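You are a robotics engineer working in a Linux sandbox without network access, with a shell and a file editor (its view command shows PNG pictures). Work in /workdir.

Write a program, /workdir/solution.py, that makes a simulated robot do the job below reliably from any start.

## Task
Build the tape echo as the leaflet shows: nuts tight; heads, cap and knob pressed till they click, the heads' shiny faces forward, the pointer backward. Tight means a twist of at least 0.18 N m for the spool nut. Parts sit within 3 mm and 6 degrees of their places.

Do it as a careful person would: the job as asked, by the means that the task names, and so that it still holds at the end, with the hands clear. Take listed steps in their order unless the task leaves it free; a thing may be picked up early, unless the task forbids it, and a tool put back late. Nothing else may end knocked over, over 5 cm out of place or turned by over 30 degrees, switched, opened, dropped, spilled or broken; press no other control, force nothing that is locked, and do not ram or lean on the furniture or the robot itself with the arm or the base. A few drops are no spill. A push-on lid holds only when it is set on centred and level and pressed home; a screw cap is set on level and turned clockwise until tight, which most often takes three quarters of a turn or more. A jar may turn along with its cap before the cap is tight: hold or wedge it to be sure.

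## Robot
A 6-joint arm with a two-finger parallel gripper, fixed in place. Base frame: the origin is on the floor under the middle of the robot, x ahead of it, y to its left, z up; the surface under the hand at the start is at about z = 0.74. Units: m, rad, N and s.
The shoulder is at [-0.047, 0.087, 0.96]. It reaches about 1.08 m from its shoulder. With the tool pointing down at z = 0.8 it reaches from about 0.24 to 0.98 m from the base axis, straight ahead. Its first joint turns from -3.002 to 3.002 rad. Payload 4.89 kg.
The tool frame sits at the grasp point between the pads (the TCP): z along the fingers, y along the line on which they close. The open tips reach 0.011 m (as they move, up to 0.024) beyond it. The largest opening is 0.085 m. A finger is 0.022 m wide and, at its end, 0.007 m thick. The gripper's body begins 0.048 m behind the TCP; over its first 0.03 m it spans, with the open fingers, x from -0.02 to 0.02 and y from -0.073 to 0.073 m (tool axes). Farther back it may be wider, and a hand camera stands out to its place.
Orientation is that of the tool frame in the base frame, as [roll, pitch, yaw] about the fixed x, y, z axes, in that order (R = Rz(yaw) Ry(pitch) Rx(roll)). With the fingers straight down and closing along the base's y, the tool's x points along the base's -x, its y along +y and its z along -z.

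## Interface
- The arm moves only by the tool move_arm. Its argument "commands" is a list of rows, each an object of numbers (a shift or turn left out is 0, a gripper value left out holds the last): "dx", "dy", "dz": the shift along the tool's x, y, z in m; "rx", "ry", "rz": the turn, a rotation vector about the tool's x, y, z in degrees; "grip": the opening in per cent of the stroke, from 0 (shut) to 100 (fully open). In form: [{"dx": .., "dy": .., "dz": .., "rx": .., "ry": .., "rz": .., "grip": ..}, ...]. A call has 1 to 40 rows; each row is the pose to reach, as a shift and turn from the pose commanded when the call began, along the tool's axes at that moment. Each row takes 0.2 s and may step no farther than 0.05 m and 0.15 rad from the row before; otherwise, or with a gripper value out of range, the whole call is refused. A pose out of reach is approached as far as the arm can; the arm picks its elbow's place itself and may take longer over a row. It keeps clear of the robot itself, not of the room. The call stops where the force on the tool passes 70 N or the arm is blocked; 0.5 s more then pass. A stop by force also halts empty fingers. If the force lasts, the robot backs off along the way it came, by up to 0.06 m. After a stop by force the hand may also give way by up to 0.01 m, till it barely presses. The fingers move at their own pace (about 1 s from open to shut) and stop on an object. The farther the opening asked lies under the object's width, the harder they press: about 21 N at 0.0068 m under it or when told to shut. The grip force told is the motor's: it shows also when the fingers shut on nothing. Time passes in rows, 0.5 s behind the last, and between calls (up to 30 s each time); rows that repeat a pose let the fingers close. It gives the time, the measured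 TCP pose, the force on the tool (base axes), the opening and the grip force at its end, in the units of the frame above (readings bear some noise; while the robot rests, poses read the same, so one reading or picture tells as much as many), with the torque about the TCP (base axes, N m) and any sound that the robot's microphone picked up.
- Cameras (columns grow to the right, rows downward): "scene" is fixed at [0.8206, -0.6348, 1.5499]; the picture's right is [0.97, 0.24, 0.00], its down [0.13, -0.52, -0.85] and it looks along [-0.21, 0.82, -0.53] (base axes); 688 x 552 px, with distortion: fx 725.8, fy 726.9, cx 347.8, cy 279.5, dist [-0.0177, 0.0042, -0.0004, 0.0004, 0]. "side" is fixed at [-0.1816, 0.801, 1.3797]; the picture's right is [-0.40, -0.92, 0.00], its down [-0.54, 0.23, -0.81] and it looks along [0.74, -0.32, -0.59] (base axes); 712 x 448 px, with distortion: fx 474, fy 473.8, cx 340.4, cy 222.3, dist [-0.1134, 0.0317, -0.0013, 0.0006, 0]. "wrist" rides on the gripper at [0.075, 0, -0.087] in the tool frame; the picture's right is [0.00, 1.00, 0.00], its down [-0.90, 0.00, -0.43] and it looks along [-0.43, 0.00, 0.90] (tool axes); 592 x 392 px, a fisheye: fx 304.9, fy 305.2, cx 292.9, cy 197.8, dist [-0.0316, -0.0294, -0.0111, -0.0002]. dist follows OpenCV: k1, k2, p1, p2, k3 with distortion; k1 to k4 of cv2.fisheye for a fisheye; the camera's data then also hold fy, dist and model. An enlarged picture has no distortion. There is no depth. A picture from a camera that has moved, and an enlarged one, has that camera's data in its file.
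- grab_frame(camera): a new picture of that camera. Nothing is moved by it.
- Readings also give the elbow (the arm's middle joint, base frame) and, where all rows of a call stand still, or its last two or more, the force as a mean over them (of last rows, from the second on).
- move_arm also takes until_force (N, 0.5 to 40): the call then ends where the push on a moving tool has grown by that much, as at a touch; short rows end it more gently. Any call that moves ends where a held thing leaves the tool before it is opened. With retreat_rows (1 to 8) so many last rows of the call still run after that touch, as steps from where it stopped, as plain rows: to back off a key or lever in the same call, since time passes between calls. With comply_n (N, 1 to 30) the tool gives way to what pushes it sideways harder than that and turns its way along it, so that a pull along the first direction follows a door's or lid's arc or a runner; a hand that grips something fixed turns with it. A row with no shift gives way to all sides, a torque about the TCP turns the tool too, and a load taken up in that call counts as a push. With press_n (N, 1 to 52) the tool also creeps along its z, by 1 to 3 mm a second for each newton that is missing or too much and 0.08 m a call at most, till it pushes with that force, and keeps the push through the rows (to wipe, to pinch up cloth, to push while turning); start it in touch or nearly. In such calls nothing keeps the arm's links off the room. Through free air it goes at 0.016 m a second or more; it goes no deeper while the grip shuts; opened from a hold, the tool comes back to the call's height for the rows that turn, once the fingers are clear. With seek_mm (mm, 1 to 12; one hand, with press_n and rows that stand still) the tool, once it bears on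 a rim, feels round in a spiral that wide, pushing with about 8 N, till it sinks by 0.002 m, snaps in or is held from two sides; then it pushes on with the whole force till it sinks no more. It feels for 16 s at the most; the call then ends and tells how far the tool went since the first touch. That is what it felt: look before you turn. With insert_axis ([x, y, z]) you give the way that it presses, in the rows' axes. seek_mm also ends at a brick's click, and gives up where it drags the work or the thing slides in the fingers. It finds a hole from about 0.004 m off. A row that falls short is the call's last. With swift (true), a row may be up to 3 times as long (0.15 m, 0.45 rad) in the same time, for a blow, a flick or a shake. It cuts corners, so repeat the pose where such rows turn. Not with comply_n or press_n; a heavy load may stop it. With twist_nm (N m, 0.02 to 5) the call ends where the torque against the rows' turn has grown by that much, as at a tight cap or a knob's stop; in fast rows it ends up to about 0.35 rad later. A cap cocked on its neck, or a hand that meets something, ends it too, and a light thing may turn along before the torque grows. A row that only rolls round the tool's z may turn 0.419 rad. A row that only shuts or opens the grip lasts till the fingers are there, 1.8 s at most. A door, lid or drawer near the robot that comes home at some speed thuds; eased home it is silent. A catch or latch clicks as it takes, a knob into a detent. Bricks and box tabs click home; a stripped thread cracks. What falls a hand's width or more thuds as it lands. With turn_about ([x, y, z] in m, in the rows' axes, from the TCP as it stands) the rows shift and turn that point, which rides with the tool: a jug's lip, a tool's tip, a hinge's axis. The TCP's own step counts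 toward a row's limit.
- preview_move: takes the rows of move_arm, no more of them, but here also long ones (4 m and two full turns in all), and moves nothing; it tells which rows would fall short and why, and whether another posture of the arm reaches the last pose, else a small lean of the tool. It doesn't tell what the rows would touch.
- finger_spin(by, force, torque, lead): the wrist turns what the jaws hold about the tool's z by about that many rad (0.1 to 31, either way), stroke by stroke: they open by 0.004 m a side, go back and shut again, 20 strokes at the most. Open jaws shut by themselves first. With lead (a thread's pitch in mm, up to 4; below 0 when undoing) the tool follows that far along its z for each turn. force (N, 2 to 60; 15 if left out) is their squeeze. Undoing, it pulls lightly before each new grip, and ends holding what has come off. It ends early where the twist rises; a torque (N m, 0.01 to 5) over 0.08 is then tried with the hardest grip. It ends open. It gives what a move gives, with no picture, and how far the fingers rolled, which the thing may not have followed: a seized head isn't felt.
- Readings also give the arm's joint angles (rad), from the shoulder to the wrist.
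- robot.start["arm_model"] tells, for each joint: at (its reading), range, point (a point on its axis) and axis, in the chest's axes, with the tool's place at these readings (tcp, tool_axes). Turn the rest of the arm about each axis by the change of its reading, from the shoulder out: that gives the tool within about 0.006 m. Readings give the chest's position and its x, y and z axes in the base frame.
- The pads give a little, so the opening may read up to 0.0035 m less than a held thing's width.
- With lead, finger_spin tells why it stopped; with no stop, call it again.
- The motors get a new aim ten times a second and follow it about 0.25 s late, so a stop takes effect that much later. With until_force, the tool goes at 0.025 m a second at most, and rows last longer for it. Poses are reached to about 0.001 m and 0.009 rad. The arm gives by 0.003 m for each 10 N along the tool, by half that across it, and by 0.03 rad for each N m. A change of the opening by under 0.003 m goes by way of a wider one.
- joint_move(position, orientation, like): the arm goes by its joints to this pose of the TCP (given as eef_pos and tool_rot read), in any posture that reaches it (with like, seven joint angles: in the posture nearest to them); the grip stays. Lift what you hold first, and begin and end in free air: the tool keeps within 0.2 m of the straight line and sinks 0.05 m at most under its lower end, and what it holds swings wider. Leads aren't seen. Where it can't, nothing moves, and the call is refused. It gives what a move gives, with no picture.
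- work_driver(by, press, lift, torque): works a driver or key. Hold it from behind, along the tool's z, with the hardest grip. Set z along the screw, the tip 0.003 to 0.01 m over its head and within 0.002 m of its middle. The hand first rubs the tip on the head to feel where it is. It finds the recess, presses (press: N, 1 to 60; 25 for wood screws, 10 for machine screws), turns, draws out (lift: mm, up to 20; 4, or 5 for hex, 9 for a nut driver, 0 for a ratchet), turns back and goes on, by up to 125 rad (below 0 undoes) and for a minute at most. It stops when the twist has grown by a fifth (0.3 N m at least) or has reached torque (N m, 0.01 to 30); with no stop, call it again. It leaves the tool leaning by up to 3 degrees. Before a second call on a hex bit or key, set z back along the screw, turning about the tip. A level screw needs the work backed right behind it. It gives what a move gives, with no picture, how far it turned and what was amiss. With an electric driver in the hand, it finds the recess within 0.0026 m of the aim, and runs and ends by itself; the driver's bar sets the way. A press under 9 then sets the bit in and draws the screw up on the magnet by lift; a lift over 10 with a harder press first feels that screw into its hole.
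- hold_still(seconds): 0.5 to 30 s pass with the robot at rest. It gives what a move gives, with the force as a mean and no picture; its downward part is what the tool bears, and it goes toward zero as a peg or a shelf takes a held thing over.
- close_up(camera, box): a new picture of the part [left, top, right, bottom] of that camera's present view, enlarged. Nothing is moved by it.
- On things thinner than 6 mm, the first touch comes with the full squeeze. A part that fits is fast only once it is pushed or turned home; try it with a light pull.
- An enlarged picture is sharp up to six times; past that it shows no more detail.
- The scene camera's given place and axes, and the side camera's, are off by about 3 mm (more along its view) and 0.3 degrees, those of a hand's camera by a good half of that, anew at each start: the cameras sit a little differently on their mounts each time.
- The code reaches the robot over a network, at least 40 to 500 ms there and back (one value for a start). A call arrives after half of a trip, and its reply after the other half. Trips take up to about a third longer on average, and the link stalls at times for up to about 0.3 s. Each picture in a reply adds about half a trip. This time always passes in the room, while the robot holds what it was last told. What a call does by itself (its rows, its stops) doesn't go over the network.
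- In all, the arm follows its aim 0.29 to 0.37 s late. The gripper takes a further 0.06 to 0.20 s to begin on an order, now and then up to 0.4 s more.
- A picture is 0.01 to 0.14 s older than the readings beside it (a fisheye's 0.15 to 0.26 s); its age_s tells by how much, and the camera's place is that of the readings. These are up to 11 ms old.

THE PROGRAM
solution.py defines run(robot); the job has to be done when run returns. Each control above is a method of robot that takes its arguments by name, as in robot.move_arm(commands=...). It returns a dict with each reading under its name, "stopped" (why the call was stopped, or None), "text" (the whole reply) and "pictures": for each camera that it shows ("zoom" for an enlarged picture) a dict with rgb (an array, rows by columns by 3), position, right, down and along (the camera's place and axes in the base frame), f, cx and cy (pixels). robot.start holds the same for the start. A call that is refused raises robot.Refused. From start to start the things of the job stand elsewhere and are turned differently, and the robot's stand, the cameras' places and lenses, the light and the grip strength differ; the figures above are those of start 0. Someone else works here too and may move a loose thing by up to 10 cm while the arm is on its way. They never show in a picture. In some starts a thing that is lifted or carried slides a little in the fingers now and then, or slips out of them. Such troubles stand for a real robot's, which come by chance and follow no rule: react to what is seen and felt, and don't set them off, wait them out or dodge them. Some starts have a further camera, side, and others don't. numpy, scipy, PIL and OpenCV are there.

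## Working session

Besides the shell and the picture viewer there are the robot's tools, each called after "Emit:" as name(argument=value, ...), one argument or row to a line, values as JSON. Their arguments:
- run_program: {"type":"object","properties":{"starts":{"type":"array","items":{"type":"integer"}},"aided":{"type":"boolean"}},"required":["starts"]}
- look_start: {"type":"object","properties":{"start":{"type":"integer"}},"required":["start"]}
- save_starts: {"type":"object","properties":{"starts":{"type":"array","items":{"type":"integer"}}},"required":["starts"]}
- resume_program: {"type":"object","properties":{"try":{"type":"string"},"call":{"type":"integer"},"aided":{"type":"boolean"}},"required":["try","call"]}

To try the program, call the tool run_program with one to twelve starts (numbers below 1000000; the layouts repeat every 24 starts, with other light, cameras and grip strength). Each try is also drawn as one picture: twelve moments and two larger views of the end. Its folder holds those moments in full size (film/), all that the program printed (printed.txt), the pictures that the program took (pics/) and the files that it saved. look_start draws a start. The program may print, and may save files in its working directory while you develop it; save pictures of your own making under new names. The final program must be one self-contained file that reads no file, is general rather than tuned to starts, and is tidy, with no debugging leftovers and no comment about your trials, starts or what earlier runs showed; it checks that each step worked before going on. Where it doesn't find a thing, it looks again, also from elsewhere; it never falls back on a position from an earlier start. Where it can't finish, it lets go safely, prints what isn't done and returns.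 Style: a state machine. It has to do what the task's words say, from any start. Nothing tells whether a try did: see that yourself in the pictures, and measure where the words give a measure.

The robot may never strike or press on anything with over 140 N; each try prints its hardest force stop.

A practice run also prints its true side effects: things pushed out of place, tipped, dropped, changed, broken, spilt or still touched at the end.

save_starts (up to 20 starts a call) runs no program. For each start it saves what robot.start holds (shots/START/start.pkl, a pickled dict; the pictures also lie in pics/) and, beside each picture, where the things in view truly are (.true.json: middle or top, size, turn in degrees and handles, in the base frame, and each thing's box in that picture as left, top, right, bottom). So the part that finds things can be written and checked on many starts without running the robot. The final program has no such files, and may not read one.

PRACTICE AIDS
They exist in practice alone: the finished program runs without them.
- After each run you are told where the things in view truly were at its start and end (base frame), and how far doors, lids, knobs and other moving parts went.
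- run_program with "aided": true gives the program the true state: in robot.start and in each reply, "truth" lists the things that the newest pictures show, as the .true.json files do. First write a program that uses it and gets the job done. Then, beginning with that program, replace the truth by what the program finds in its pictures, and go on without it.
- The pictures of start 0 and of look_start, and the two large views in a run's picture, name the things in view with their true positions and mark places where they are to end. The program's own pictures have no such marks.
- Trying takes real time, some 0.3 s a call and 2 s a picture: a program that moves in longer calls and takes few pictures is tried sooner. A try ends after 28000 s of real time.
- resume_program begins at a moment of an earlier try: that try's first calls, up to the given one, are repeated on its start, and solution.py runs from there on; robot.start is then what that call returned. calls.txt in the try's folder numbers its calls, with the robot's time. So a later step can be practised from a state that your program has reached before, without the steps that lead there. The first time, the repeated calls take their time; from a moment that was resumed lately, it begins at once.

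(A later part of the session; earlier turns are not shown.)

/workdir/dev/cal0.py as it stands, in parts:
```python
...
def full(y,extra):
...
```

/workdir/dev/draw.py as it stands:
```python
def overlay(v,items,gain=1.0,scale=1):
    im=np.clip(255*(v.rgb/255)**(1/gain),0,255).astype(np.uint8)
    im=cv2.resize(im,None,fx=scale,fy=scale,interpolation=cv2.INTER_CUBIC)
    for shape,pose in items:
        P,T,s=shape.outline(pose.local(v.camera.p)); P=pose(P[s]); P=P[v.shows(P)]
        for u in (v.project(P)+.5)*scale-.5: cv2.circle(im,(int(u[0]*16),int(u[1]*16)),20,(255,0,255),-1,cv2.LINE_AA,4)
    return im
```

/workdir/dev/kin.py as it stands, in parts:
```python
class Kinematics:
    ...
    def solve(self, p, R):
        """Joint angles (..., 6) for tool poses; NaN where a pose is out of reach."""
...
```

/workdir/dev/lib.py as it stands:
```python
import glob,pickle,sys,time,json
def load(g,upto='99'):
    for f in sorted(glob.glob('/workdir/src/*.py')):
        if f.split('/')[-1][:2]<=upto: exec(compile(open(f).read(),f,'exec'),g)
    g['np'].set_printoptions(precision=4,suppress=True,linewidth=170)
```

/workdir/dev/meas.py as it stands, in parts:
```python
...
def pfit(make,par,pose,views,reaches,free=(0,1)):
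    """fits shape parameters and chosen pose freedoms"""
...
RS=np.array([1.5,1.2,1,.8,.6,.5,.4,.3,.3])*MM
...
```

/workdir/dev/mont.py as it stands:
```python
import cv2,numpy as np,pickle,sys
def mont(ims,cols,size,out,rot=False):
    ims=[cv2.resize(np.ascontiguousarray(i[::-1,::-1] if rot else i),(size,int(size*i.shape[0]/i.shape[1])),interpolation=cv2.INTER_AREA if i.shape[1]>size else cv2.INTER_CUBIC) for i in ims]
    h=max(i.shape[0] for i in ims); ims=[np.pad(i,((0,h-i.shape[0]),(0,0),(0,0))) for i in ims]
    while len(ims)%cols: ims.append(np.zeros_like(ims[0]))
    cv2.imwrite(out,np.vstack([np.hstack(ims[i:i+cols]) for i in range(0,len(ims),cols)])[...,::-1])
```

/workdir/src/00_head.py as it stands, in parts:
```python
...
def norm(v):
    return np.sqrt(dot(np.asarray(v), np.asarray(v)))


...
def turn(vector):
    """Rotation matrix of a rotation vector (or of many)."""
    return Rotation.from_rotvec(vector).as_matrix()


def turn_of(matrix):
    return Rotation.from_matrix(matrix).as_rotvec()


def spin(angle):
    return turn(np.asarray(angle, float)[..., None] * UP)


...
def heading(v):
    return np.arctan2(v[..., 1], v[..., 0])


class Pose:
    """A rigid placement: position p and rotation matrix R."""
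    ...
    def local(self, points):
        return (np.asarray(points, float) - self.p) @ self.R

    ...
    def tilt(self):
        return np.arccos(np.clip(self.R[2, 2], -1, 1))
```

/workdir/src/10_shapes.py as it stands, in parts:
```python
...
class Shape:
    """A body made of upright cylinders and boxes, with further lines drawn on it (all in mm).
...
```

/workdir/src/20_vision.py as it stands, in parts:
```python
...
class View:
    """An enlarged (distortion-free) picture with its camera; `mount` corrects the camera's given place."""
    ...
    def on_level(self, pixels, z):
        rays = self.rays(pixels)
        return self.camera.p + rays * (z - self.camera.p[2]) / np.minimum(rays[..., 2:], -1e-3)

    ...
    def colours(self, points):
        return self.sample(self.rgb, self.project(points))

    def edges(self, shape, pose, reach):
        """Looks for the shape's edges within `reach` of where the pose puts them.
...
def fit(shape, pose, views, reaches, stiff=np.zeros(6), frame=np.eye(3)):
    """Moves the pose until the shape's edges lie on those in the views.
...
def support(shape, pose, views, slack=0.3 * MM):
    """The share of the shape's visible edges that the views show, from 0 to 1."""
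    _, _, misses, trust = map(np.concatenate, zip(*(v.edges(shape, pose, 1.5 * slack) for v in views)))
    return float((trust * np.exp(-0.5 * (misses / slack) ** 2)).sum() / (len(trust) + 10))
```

```bash
cd /workdir; ls runs; python3 -c "
import sys,glob;sys.path.insert(0,'dev')
from mont import *
L=sum([pickle.load(open(f,'rb'))[0] for f in sorted(glob.glob('runs/01*/log.pkl'))],[])
g=lambda i:(255*(i/255)**.7).astype('u1')
A=[l for l in L if 'cover' not in l['tag']]; print([l['tag'] for l in A])
mont([g(l['rgb']) for l in A],7,240,'pics/a.png',1)
mont([g(g(l['rgb'])) for l in L if 'cover' in l['tag']][:6],3,560,'pics/b.png',1)
"
```

```text
003_start0
004_start0
005_start0
006_start0
007_start0
008_start0
009_start0
010_start1
010_start15
010_start17
010_start2
010_start9
['roller cap', 'roller cap', 'roller cap', 'roller cap', 'roller cap', 'play head', 'play head', 'play head', 'play head', 'play head', 'record head', 'record head', 'record head', 'record head', 'record head', 'record head', 'record head', 'capstan sleeve', 'capstan sleeve', 'capstan sleeve', 'capstan sleeve', 'capstan sleeve', 'capstan sleeve', 'capstan sleeve', 'speed knob', 'speed knob', 'guide roller', 'guide roller', 'guide roller', 'guide roller', 'guide roller', 'guide roller', 'guide roller']
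```

View /workdir/pics/a.png

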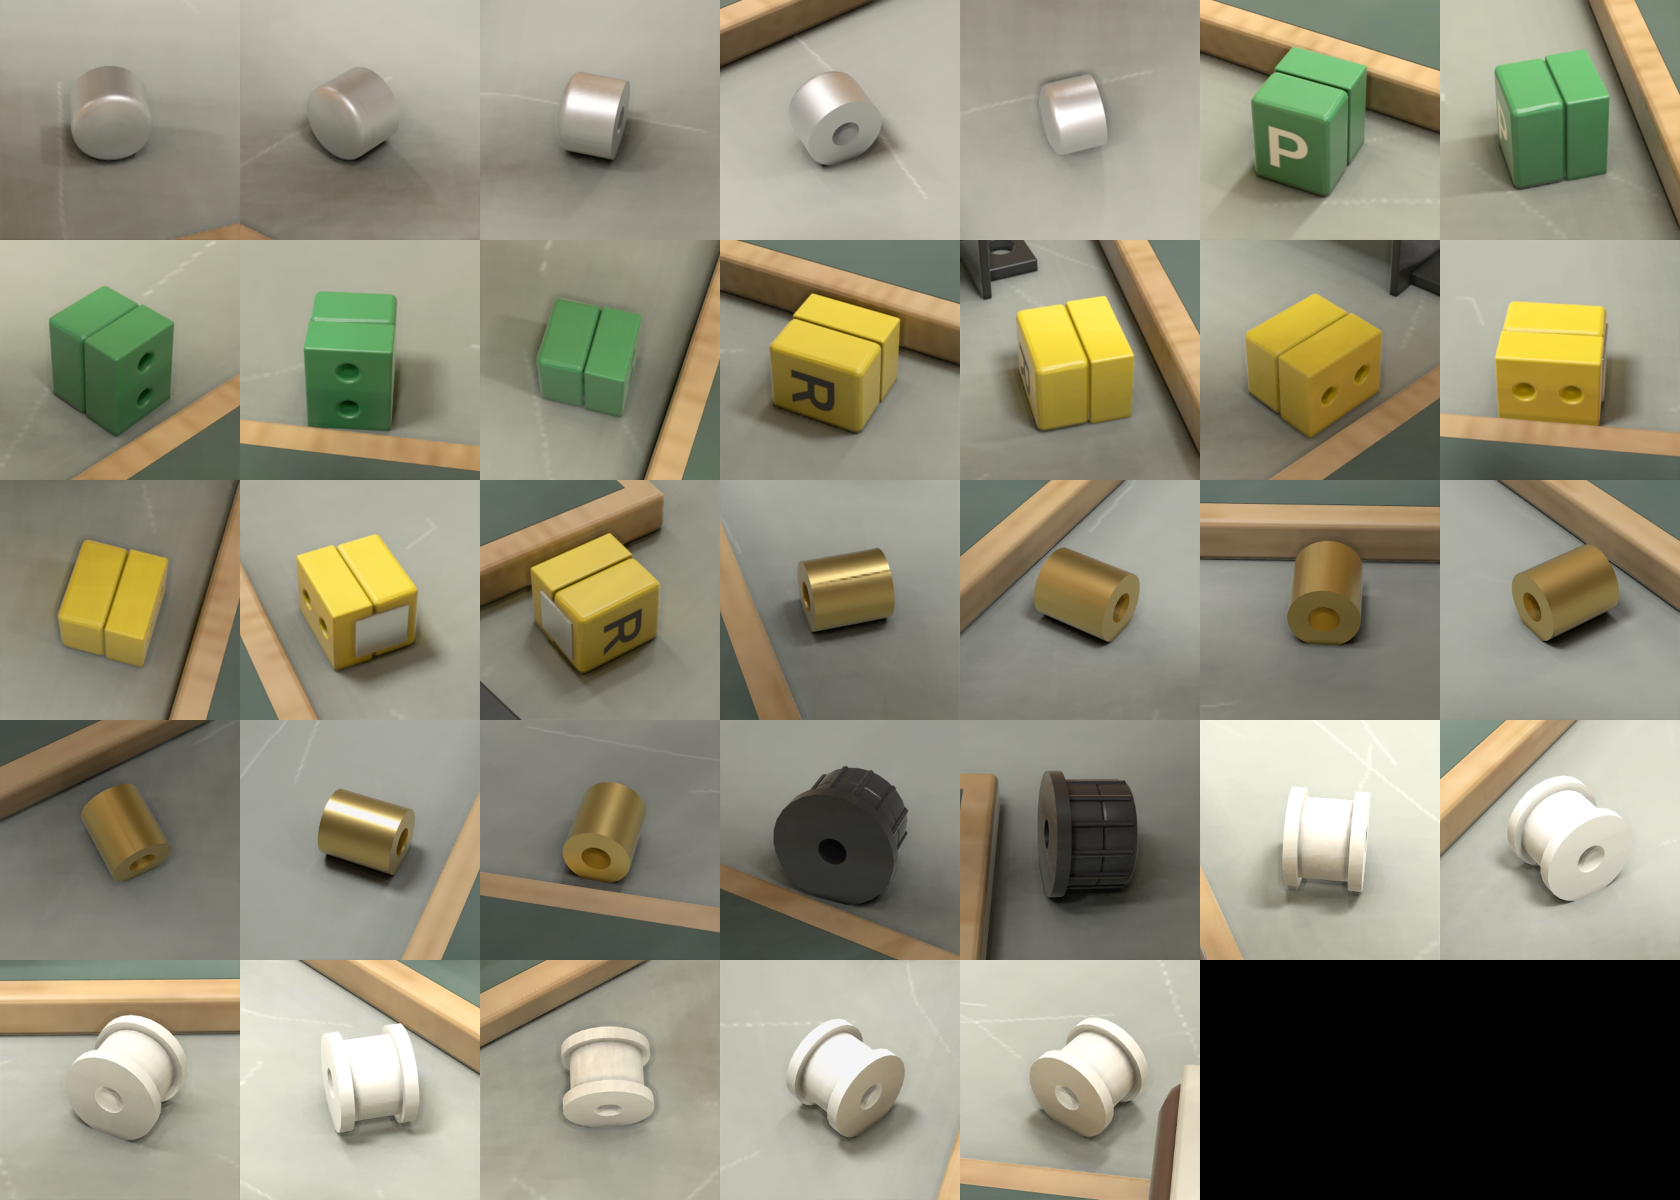

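View /workdir/pics/b.png

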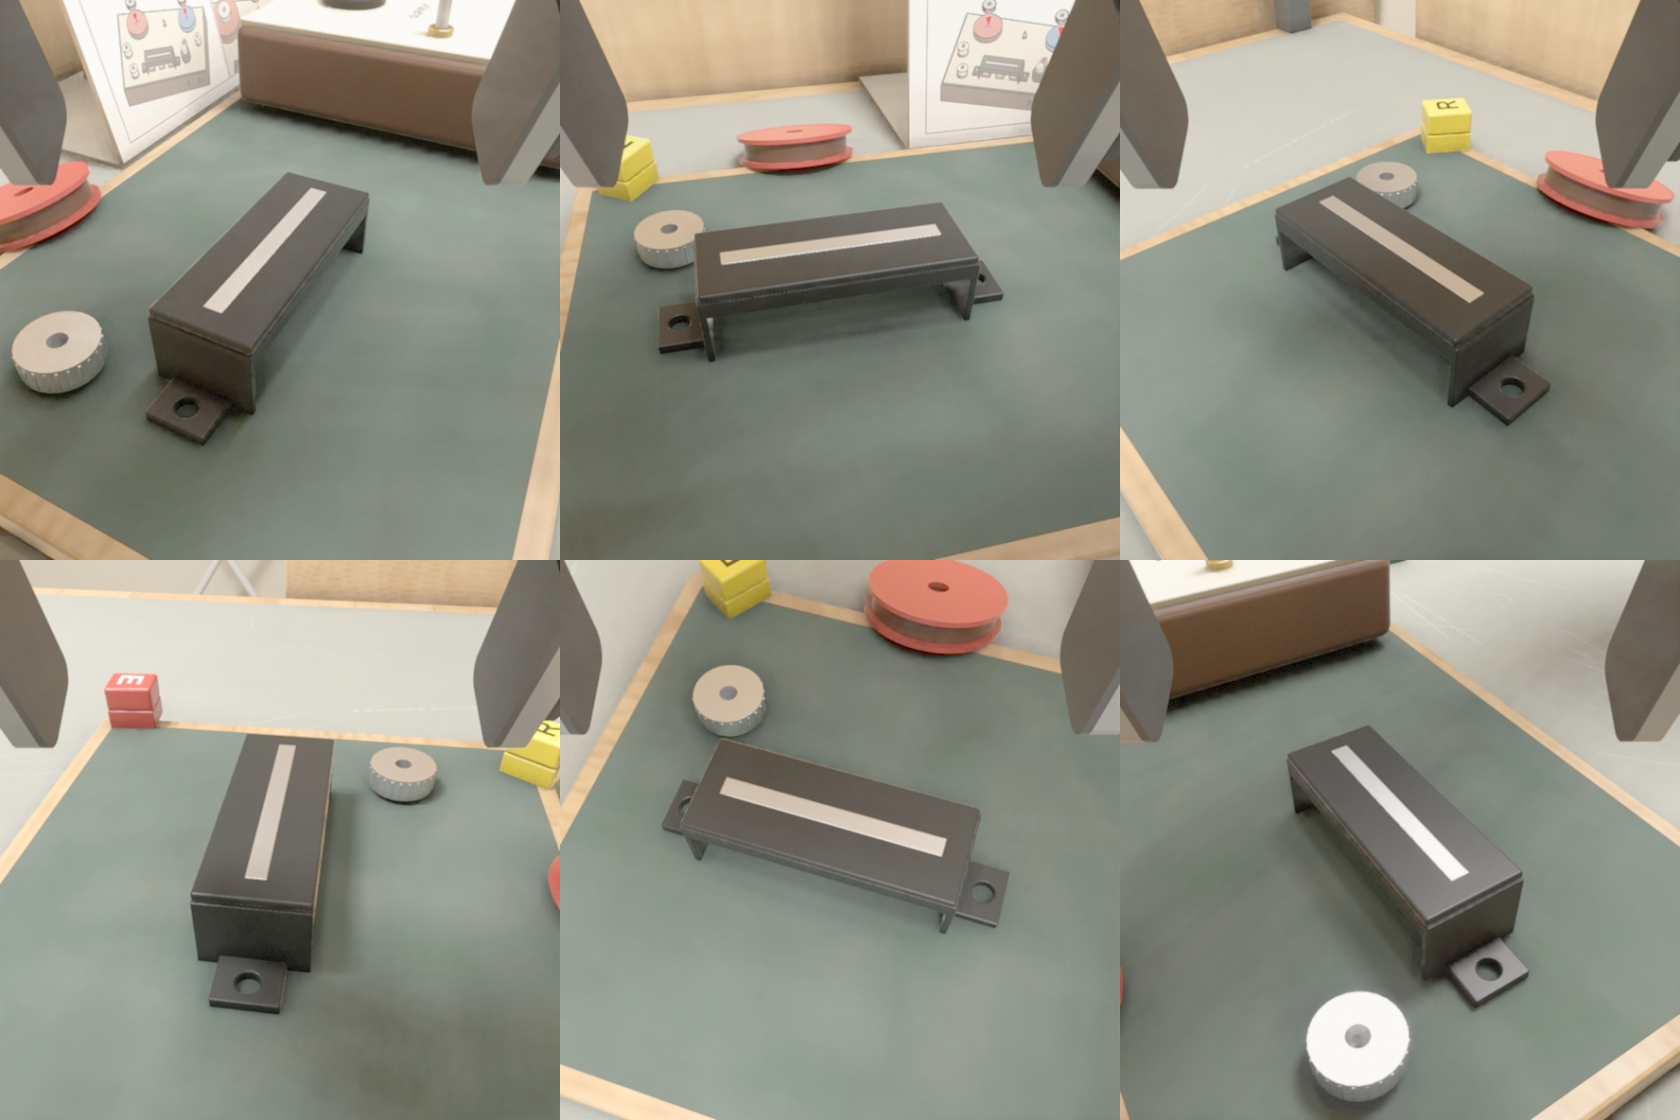

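```bash
cd /workdir; cat >> src/20_vision.py <<'E'


def calibrate(shape, pose, mount, views, reaches):
    """Fits a level body's place and the camera's true place on its mount to views from several sides."""
    lever = 0.2
    doubt = np.r_[np.full(4, 1e-3), np.full(3, 0.1), np.full(3, 0.8)]
    for reach in reaches:
        found = []
        for view in views:
            view.camera = view.given @ mount
            points, normals, misses, trust = view.edges(shape, pose, reach)
            axes = view.given.R
            found.append((np.c_[normals, np.cross(points - pose.p, normals)[:, 2] / lever, -normals @ axes,
                                np.cross(normals, points - view.camera.p) @ axes / lever], misses, trust))
        slopes, misses, trust = map(np.concatenate, zip(*found))
        drift = np.r_[np.zeros(4), mount.p, turn_of(mount.R) * lever]
        step = np.zeros(10)
        for width in (0.7, 0.45, 0.3):
            weights = trust / (1 + ((misses + slopes @ step) / (width * reach)) ** 2) ** 2
            step = -np.linalg.solve(slopes.T * weights @ slopes + np.diag(doubt),
                                    slopes.T @ (weights * misses) + doubt * drift)
        pose = Pose(pose.p + step[:3], spin(step[3] / lever) @ pose.R)
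        mount = Pose(mount.p + step[4:7], turn(step[7:] / lever) @ mount.R)
    for view in views:
        view.camera = view.given @ mount
    return pose, mount
E
cat > dev/meas3.py <<'E'
exec(open('/workdir/dev/meas.py').read().split("if __name__")[0])
L=[l for l in pickle.load(open('/workdir/runs/010_start9/log.pkl','rb'))[0] if 'cover' in l['tag']]
V=[View(l,Pose()) for l in L]
def cover(a,w,H,t,e,ew,eh,hr,sl,sw,wall):
    return Shape(boxes=[((-a,-w,t),(a,w,H))]+[((s0,-w,0),(s1,w,t)) for s0,s1 in((-a,-wall),(wall,a))]+[((-e,-ew,0),(-a,ew,eh)),((a,-ew,0),(e,ew,eh))],
      rings=[(hr,eh,-53,0),(hr,eh,53,0)],lines=[[(-sl,-sw,H),(sl,-sw,H),(sl,sw,H),(-sl,sw,H),(-sl,-sw,H)]],step=2.03)
par=[46,17,28,22,60,10,3,3.5,37,3,44]
t=L[0]['truth']; ps=Pose([*t['centre'][:2],.752],spin(t['yaw']*DEG)); m=Pose()
for k in range(3):
    ps,m=calibrate(cover(*par),ps,m,V,np.array([3,2.5,2,1.5,1,.7,.5][2*k:])*MM)
    par,ps=pfit(cover,par,ps,V,RS[2*k:],(0,1,2,5)); print(par.round(2),ps.p,m.p,support(cover(*par),ps,V))
def ortho(v,ps,xr,yr,z,res):
    x,y=np.meshgrid(np.arange(xr[0],xr[1],res),np.arange(yr[1],yr[0],-res))
    return v.colours(ps(np.stack([x,y,0*x+z],-1)*MM))
ims=[overlay(V[i],[(cover(*par),ps)] if k else [],2.2,2)[300:900] for i in (1,5) for k in (0,1)]
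mont(ims,2,850,'/workdir/pics/a.png',1)
# letters
L=pickle.load(open('/workdir/runs/006_start0/log.pkl','rb'))[0]; V=[View(l,mount) for l in L]
box=Shape(boxes=[((-8.9,-10.7,0),(8.9,11,9.8)),((-8.9,-10.7,9.8),(8.9,11,20.2))],step=1.01)
ims=[]
for n in('play','reco','eras'):
    if n!='eras': p,R,i=pickle.load(open('/workdir/dev/'+n+'.pkl','rb')); ps=Pose(p,R)
    else:
        i=18; best=(0,)
        for a in range(0,360,20):
            R=turn(27*DEG*np.array([np.cos(a*DEG),np.sin(a*DEG),0]))@spin(100*DEG); q=Pose(np.array([.5934,.3455,.756])-R[:,2]*.0105,R)
            q=fit(box,q,V[i:i+3],np.array([2.5,2,1.5,1,.7,.5,.4])*MM); s=support(box,q,V[i:i+3])
            if s>best[0]: best=(s,q)
        ps=best[1]; print(best[0],ps.tilt()/DEG)
    for z in(21,):
        im=np.mean([ortho(v,ps,(-10,10),(-12,12),z,.04) for v in V[i:i+3]],0); ims.append(im)
t=L[39]['truth']; ps=Pose([.8786,.2923,.7517],spin(t['yaw']*DEG)); ims.append(np.mean([ortho(v,ps,(-15,15),(-18,18),18,.06) for v in V[39:42]],0))
out=[]
for im in ims:
    im=np.clip(im*1.4,0,255).astype('u1')[:600,:500].copy()
    for k in range(0,600,50): cv2.line(im,(k,0),(k,600),(0,0,255) if k!=250 else (255,0,255),1); cv2.line(im,(0,k),(500,k),(0,0,255) if k!=300 else (255,0,255),1)
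    out.append(im)
mont(out,4,450,'/workdir/pics/b.png')
pickle.dump(ims,open('/workdir/dev/letters.pkl','wb'))
E
python3 dev/meas3.py
```

```text
[45.58 17.04 28.49 24.93 60.6  10.04  3.95  3.74 37.33  3.   43.87] [0.4808 0.5524 0.7508] [ 0.0018 -0.0011 -0.0018] 0.6018472643832806
[45.51 17.17 27.99 24.44 61.19 10.11  3.36  3.75 36.81  3.07 43.56] [0.481  0.5522 0.7514] [ 0.0019 -0.0008 -0.0028] 0.660699910959643
[45.52 17.18 28.01 24.47 61.17 10.1   3.34  3.76 36.81  3.1  43.58] [0.481  0.5522 0.7512] [ 0.0019 -0.001  -0.0027] 0.661997573966546
0.7297308107595107 26.398720216194686
```

View /workdir/pics/a.png

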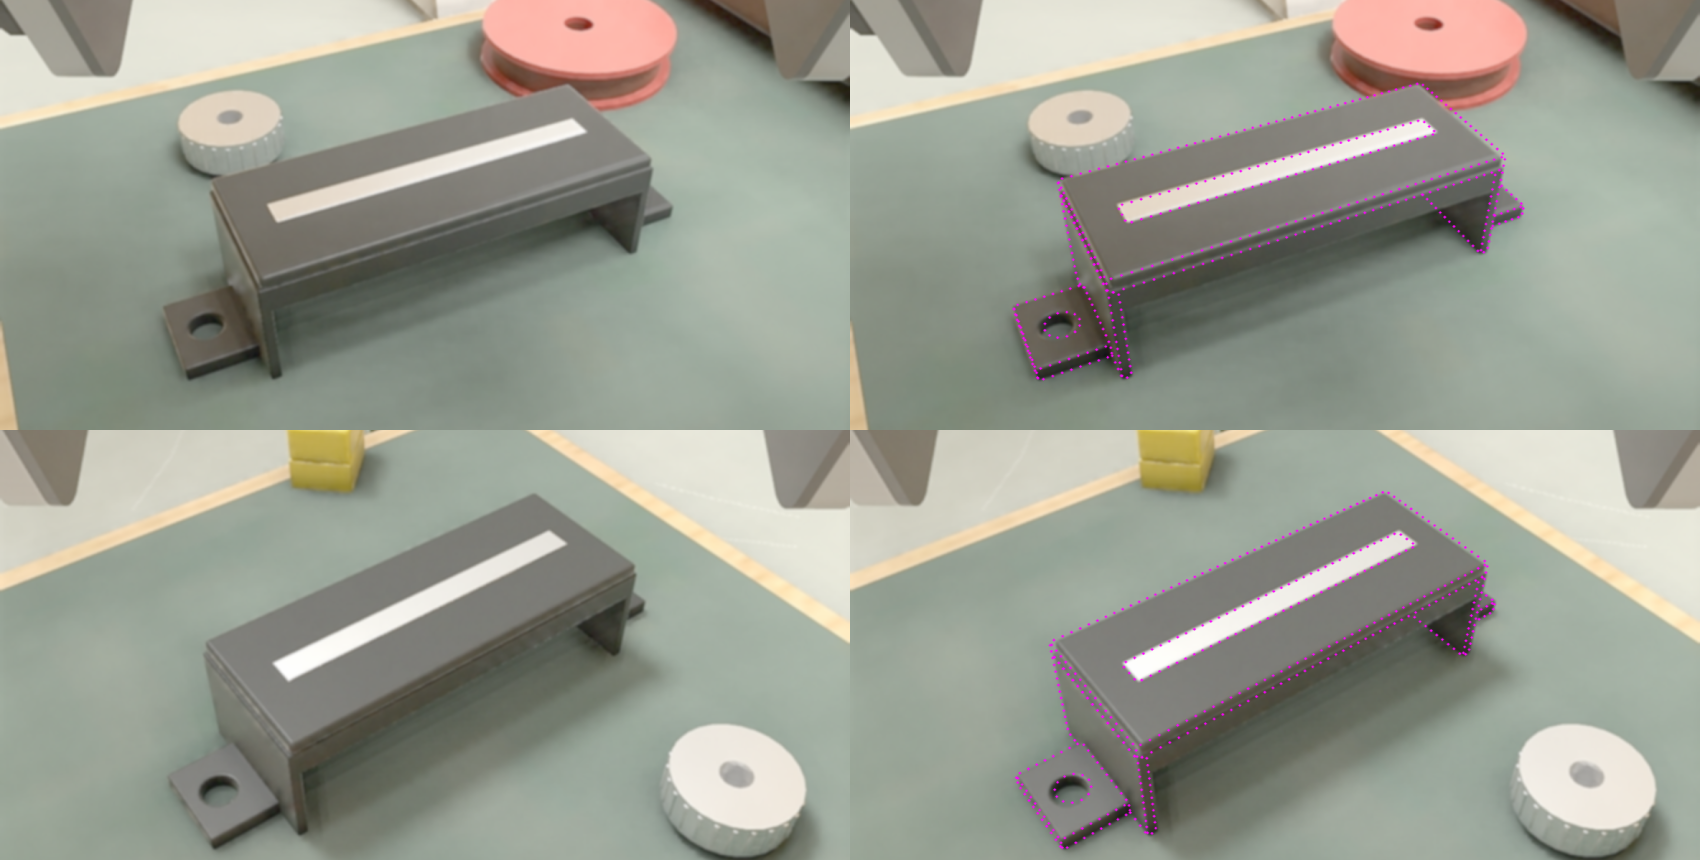

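View /workdir/pics/b.png

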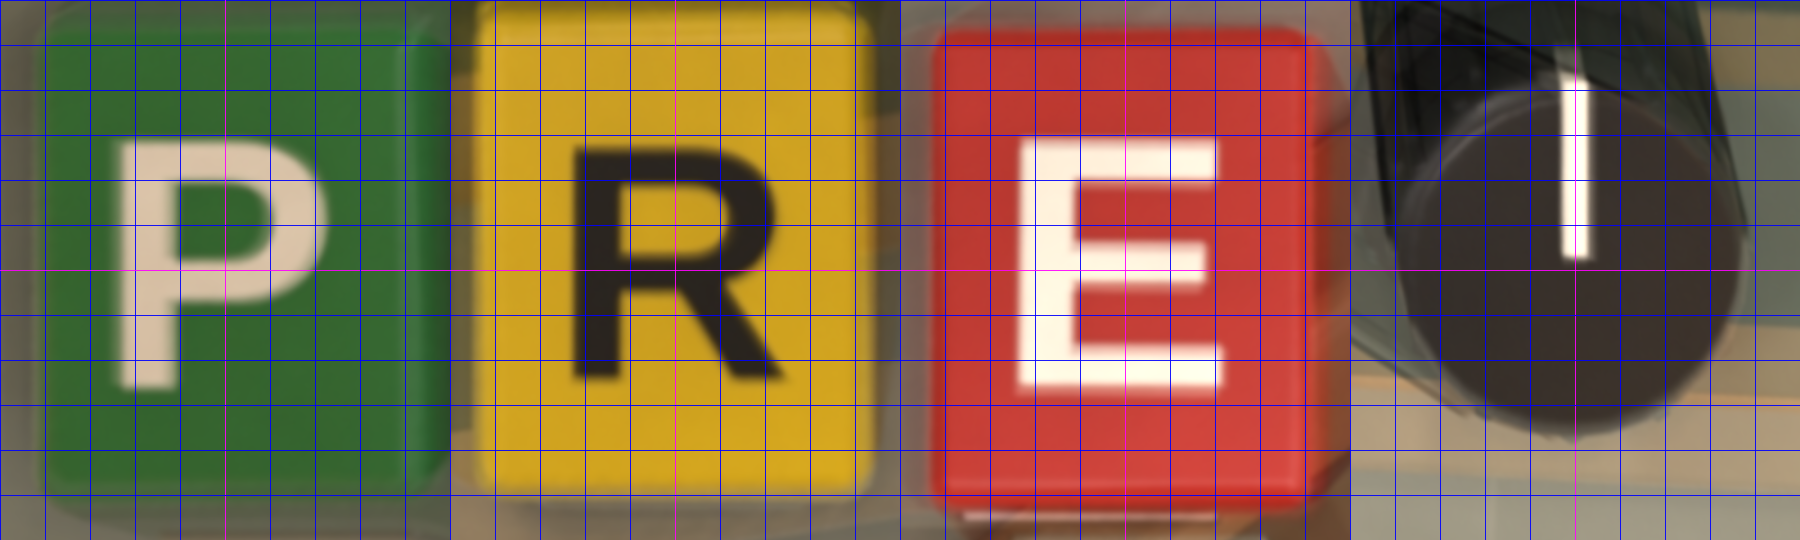

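```bash
cd /workdir; cat > dev/decks.py <<'E'
import sys;sys.path.insert(0,'/workdir/dev')
from lib import *; load(globals(),'20'); exec(open('/workdir/dev/draw.py').read())
from mont import mont
def frame(x,y,w,h,z=0): return [(x-w/2,y-h/2,z),(x+w/2,y-h/2,z),(x+w/2,y+h/2,z),(x-w/2,y+h/2,z),(x-w/2,y-h/2,z)]
DECK=Shape(rings=[(17,5,-78,46),(17,5,78,46)],lines=[frame(0,0,264,174)]+[frame(x,-50,22,26) for x in(-48,-18,12)],step=4)
def undist(p):
    K=np.array([[p['f'],0,p['cx']-.5],[0,p['fy'],p['cy']-.5],[0,0,1]]); K2=K.copy(); K2[1,1]=p['f']
    q=dict(p); q['rgb']=cv2.undistort(p['rgb'],K,np.array(p['dist']),None,K2); return q
def ortho(v,ps,xr,yr,z,res):
    x,y=np.meshgrid(np.arange(xr[0],xr[1],res),np.arange(yr[1],yr[0],-res))
    return v.colours(ps(np.stack([x,y,0*x+z],-1)*MM))
def find(v):
    r,g,b=np.moveaxis(v.tone,-1,0); spots=[]
    for m in (r-g>.5,(g-b>.55)&(r-g<.35)&(r>g-.05),(g-r>.25)&(g-b>.1)):
        n,_,st,c=cv2.connectedComponentsWithStats(m.astype('u1')); spots.append(v.on_level(c[1:][st[1:,4]>10],.802))
    best=(0,None)
    for a,c in itertools.product(spots[0],spots[2]):
        if abs(norm(c-a)-.06)<.012 and len(spots[1]) and norm(spots[1]-(a+c)/2).min()<.01:
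            R=spin(heading(c-a)); ps=Pose((a+c)/2+R@[.018,.05,0],R)
            ps=fit(DECK,ps,[v],np.array([12,10,8,6,4,3,2,2])*MM,np.array([0,0,1e3,1e3,1e3,0])); s=support(DECK,ps,[v],1.2*MM)
            if s>best[0]: best=(s,ps)
    return best
if __name__=='__main__':
    out={};acc=[];pts=[]
    for s in range(24):
        d=pickle.load(open(f'/workdir/shots/{s}/start.pkl','rb')); v=View(undist(d['pictures']['scene']),Pose()); sc,ps=find(v)
        if ps is None: print(s,'none'); continue
        a=round(heading(ps.R[:,0])/DEG/45)*45; o=(spin(-a*DEG)@ps.p); print(s,round(sc,2),round(heading(ps.R[:,0])/DEG,1),o[:2].round(3),end=' | ')
        o[0]=.02+round((o[0]-.02)/.05)*.05; o[1]=.035+round((o[1]-.035)/.05)*.05; out[s]=(spin(a*DEG)@o,a*DEG)
        acc.append(ortho(v,ps,(-750,750),(-520,380),-62,1))
        for t in json.load(open(f'/workdir/shots/{s}/pics/000_scene.true.json'))['things']: pts.append(Pose(out[s][0],spin(a*DEG)).local(t['centre']))
    pickle.dump(out,open('/workdir/dev/decks.pkl','wb'))
    im=np.median(acc,0).astype('u1').copy()
    for k in range(-700,701,100): cv2.line(im,(750+k,0),(750+k,900),(0,0,255) if k else (255,0,255),1); cv2.line(im,(0,380-k),(1500,380-k),(0,0,255) if k else (255,0,255),1)
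    for p in pts: cv2.circle(im,(int(750+p[0]*1000),int(380-p[1]*1000)),3,(255,255,0),-1)
    mont([im],1,1500,'/workdir/pics/a.png'); print(np.min(pts,0),np.max(pts,0))
E
python3 dev/decks.py
```

```text
0 0.47 -45.6 [0.065 0.784] | 1 0.77 -44.9 [0.017 0.782] | 2 0.54 -46.2 [0.119 0.793] | 3 0.64 -45.1 [0.115 0.829] | 4 0.75 -45.0 [0.175 0.768] | 5 0.76 -45.0 [0.076 0.782] | 6 0.64 -45.0 [0.12  0.836] | 7 0.56 -45.0 [0.419 0.728] | 8 0.65 -45.2 [0.115 0.787] | 9 0.67 -45.3 [0.219 0.733] | 10 0.76 -45.2 [0.129 0.781] | 11 0.59 -134.6 [0.069 0.691] | 12 0.49 -45.9 [0.064 0.785] | 13 0.41 -47.8 [0.066 0.801] | 14 0.74 -44.9 [0.217 0.833] | 15 0.51 -46.1 [0.123 0.79 ] | 16 0.65 -45.0 [0.071 0.792] | 17 0.66 -45.0 [0.169 0.779] | 18 0.75 -44.8 [0.07  0.777] | 19 0.76 -44.5 [0.016 0.84 ] | 20 0.73 -89.9 [0.122 0.778] | 21 0.6 -44.6 [0.217 0.778] | 22 0.87 -90.1 [0.22  0.635] | 23 0.69 -45.3 [0.224 0.834] | [-0.3953 -0.253  -0.056 ] [ 0.4252  0.1731 -0.009 ]
```

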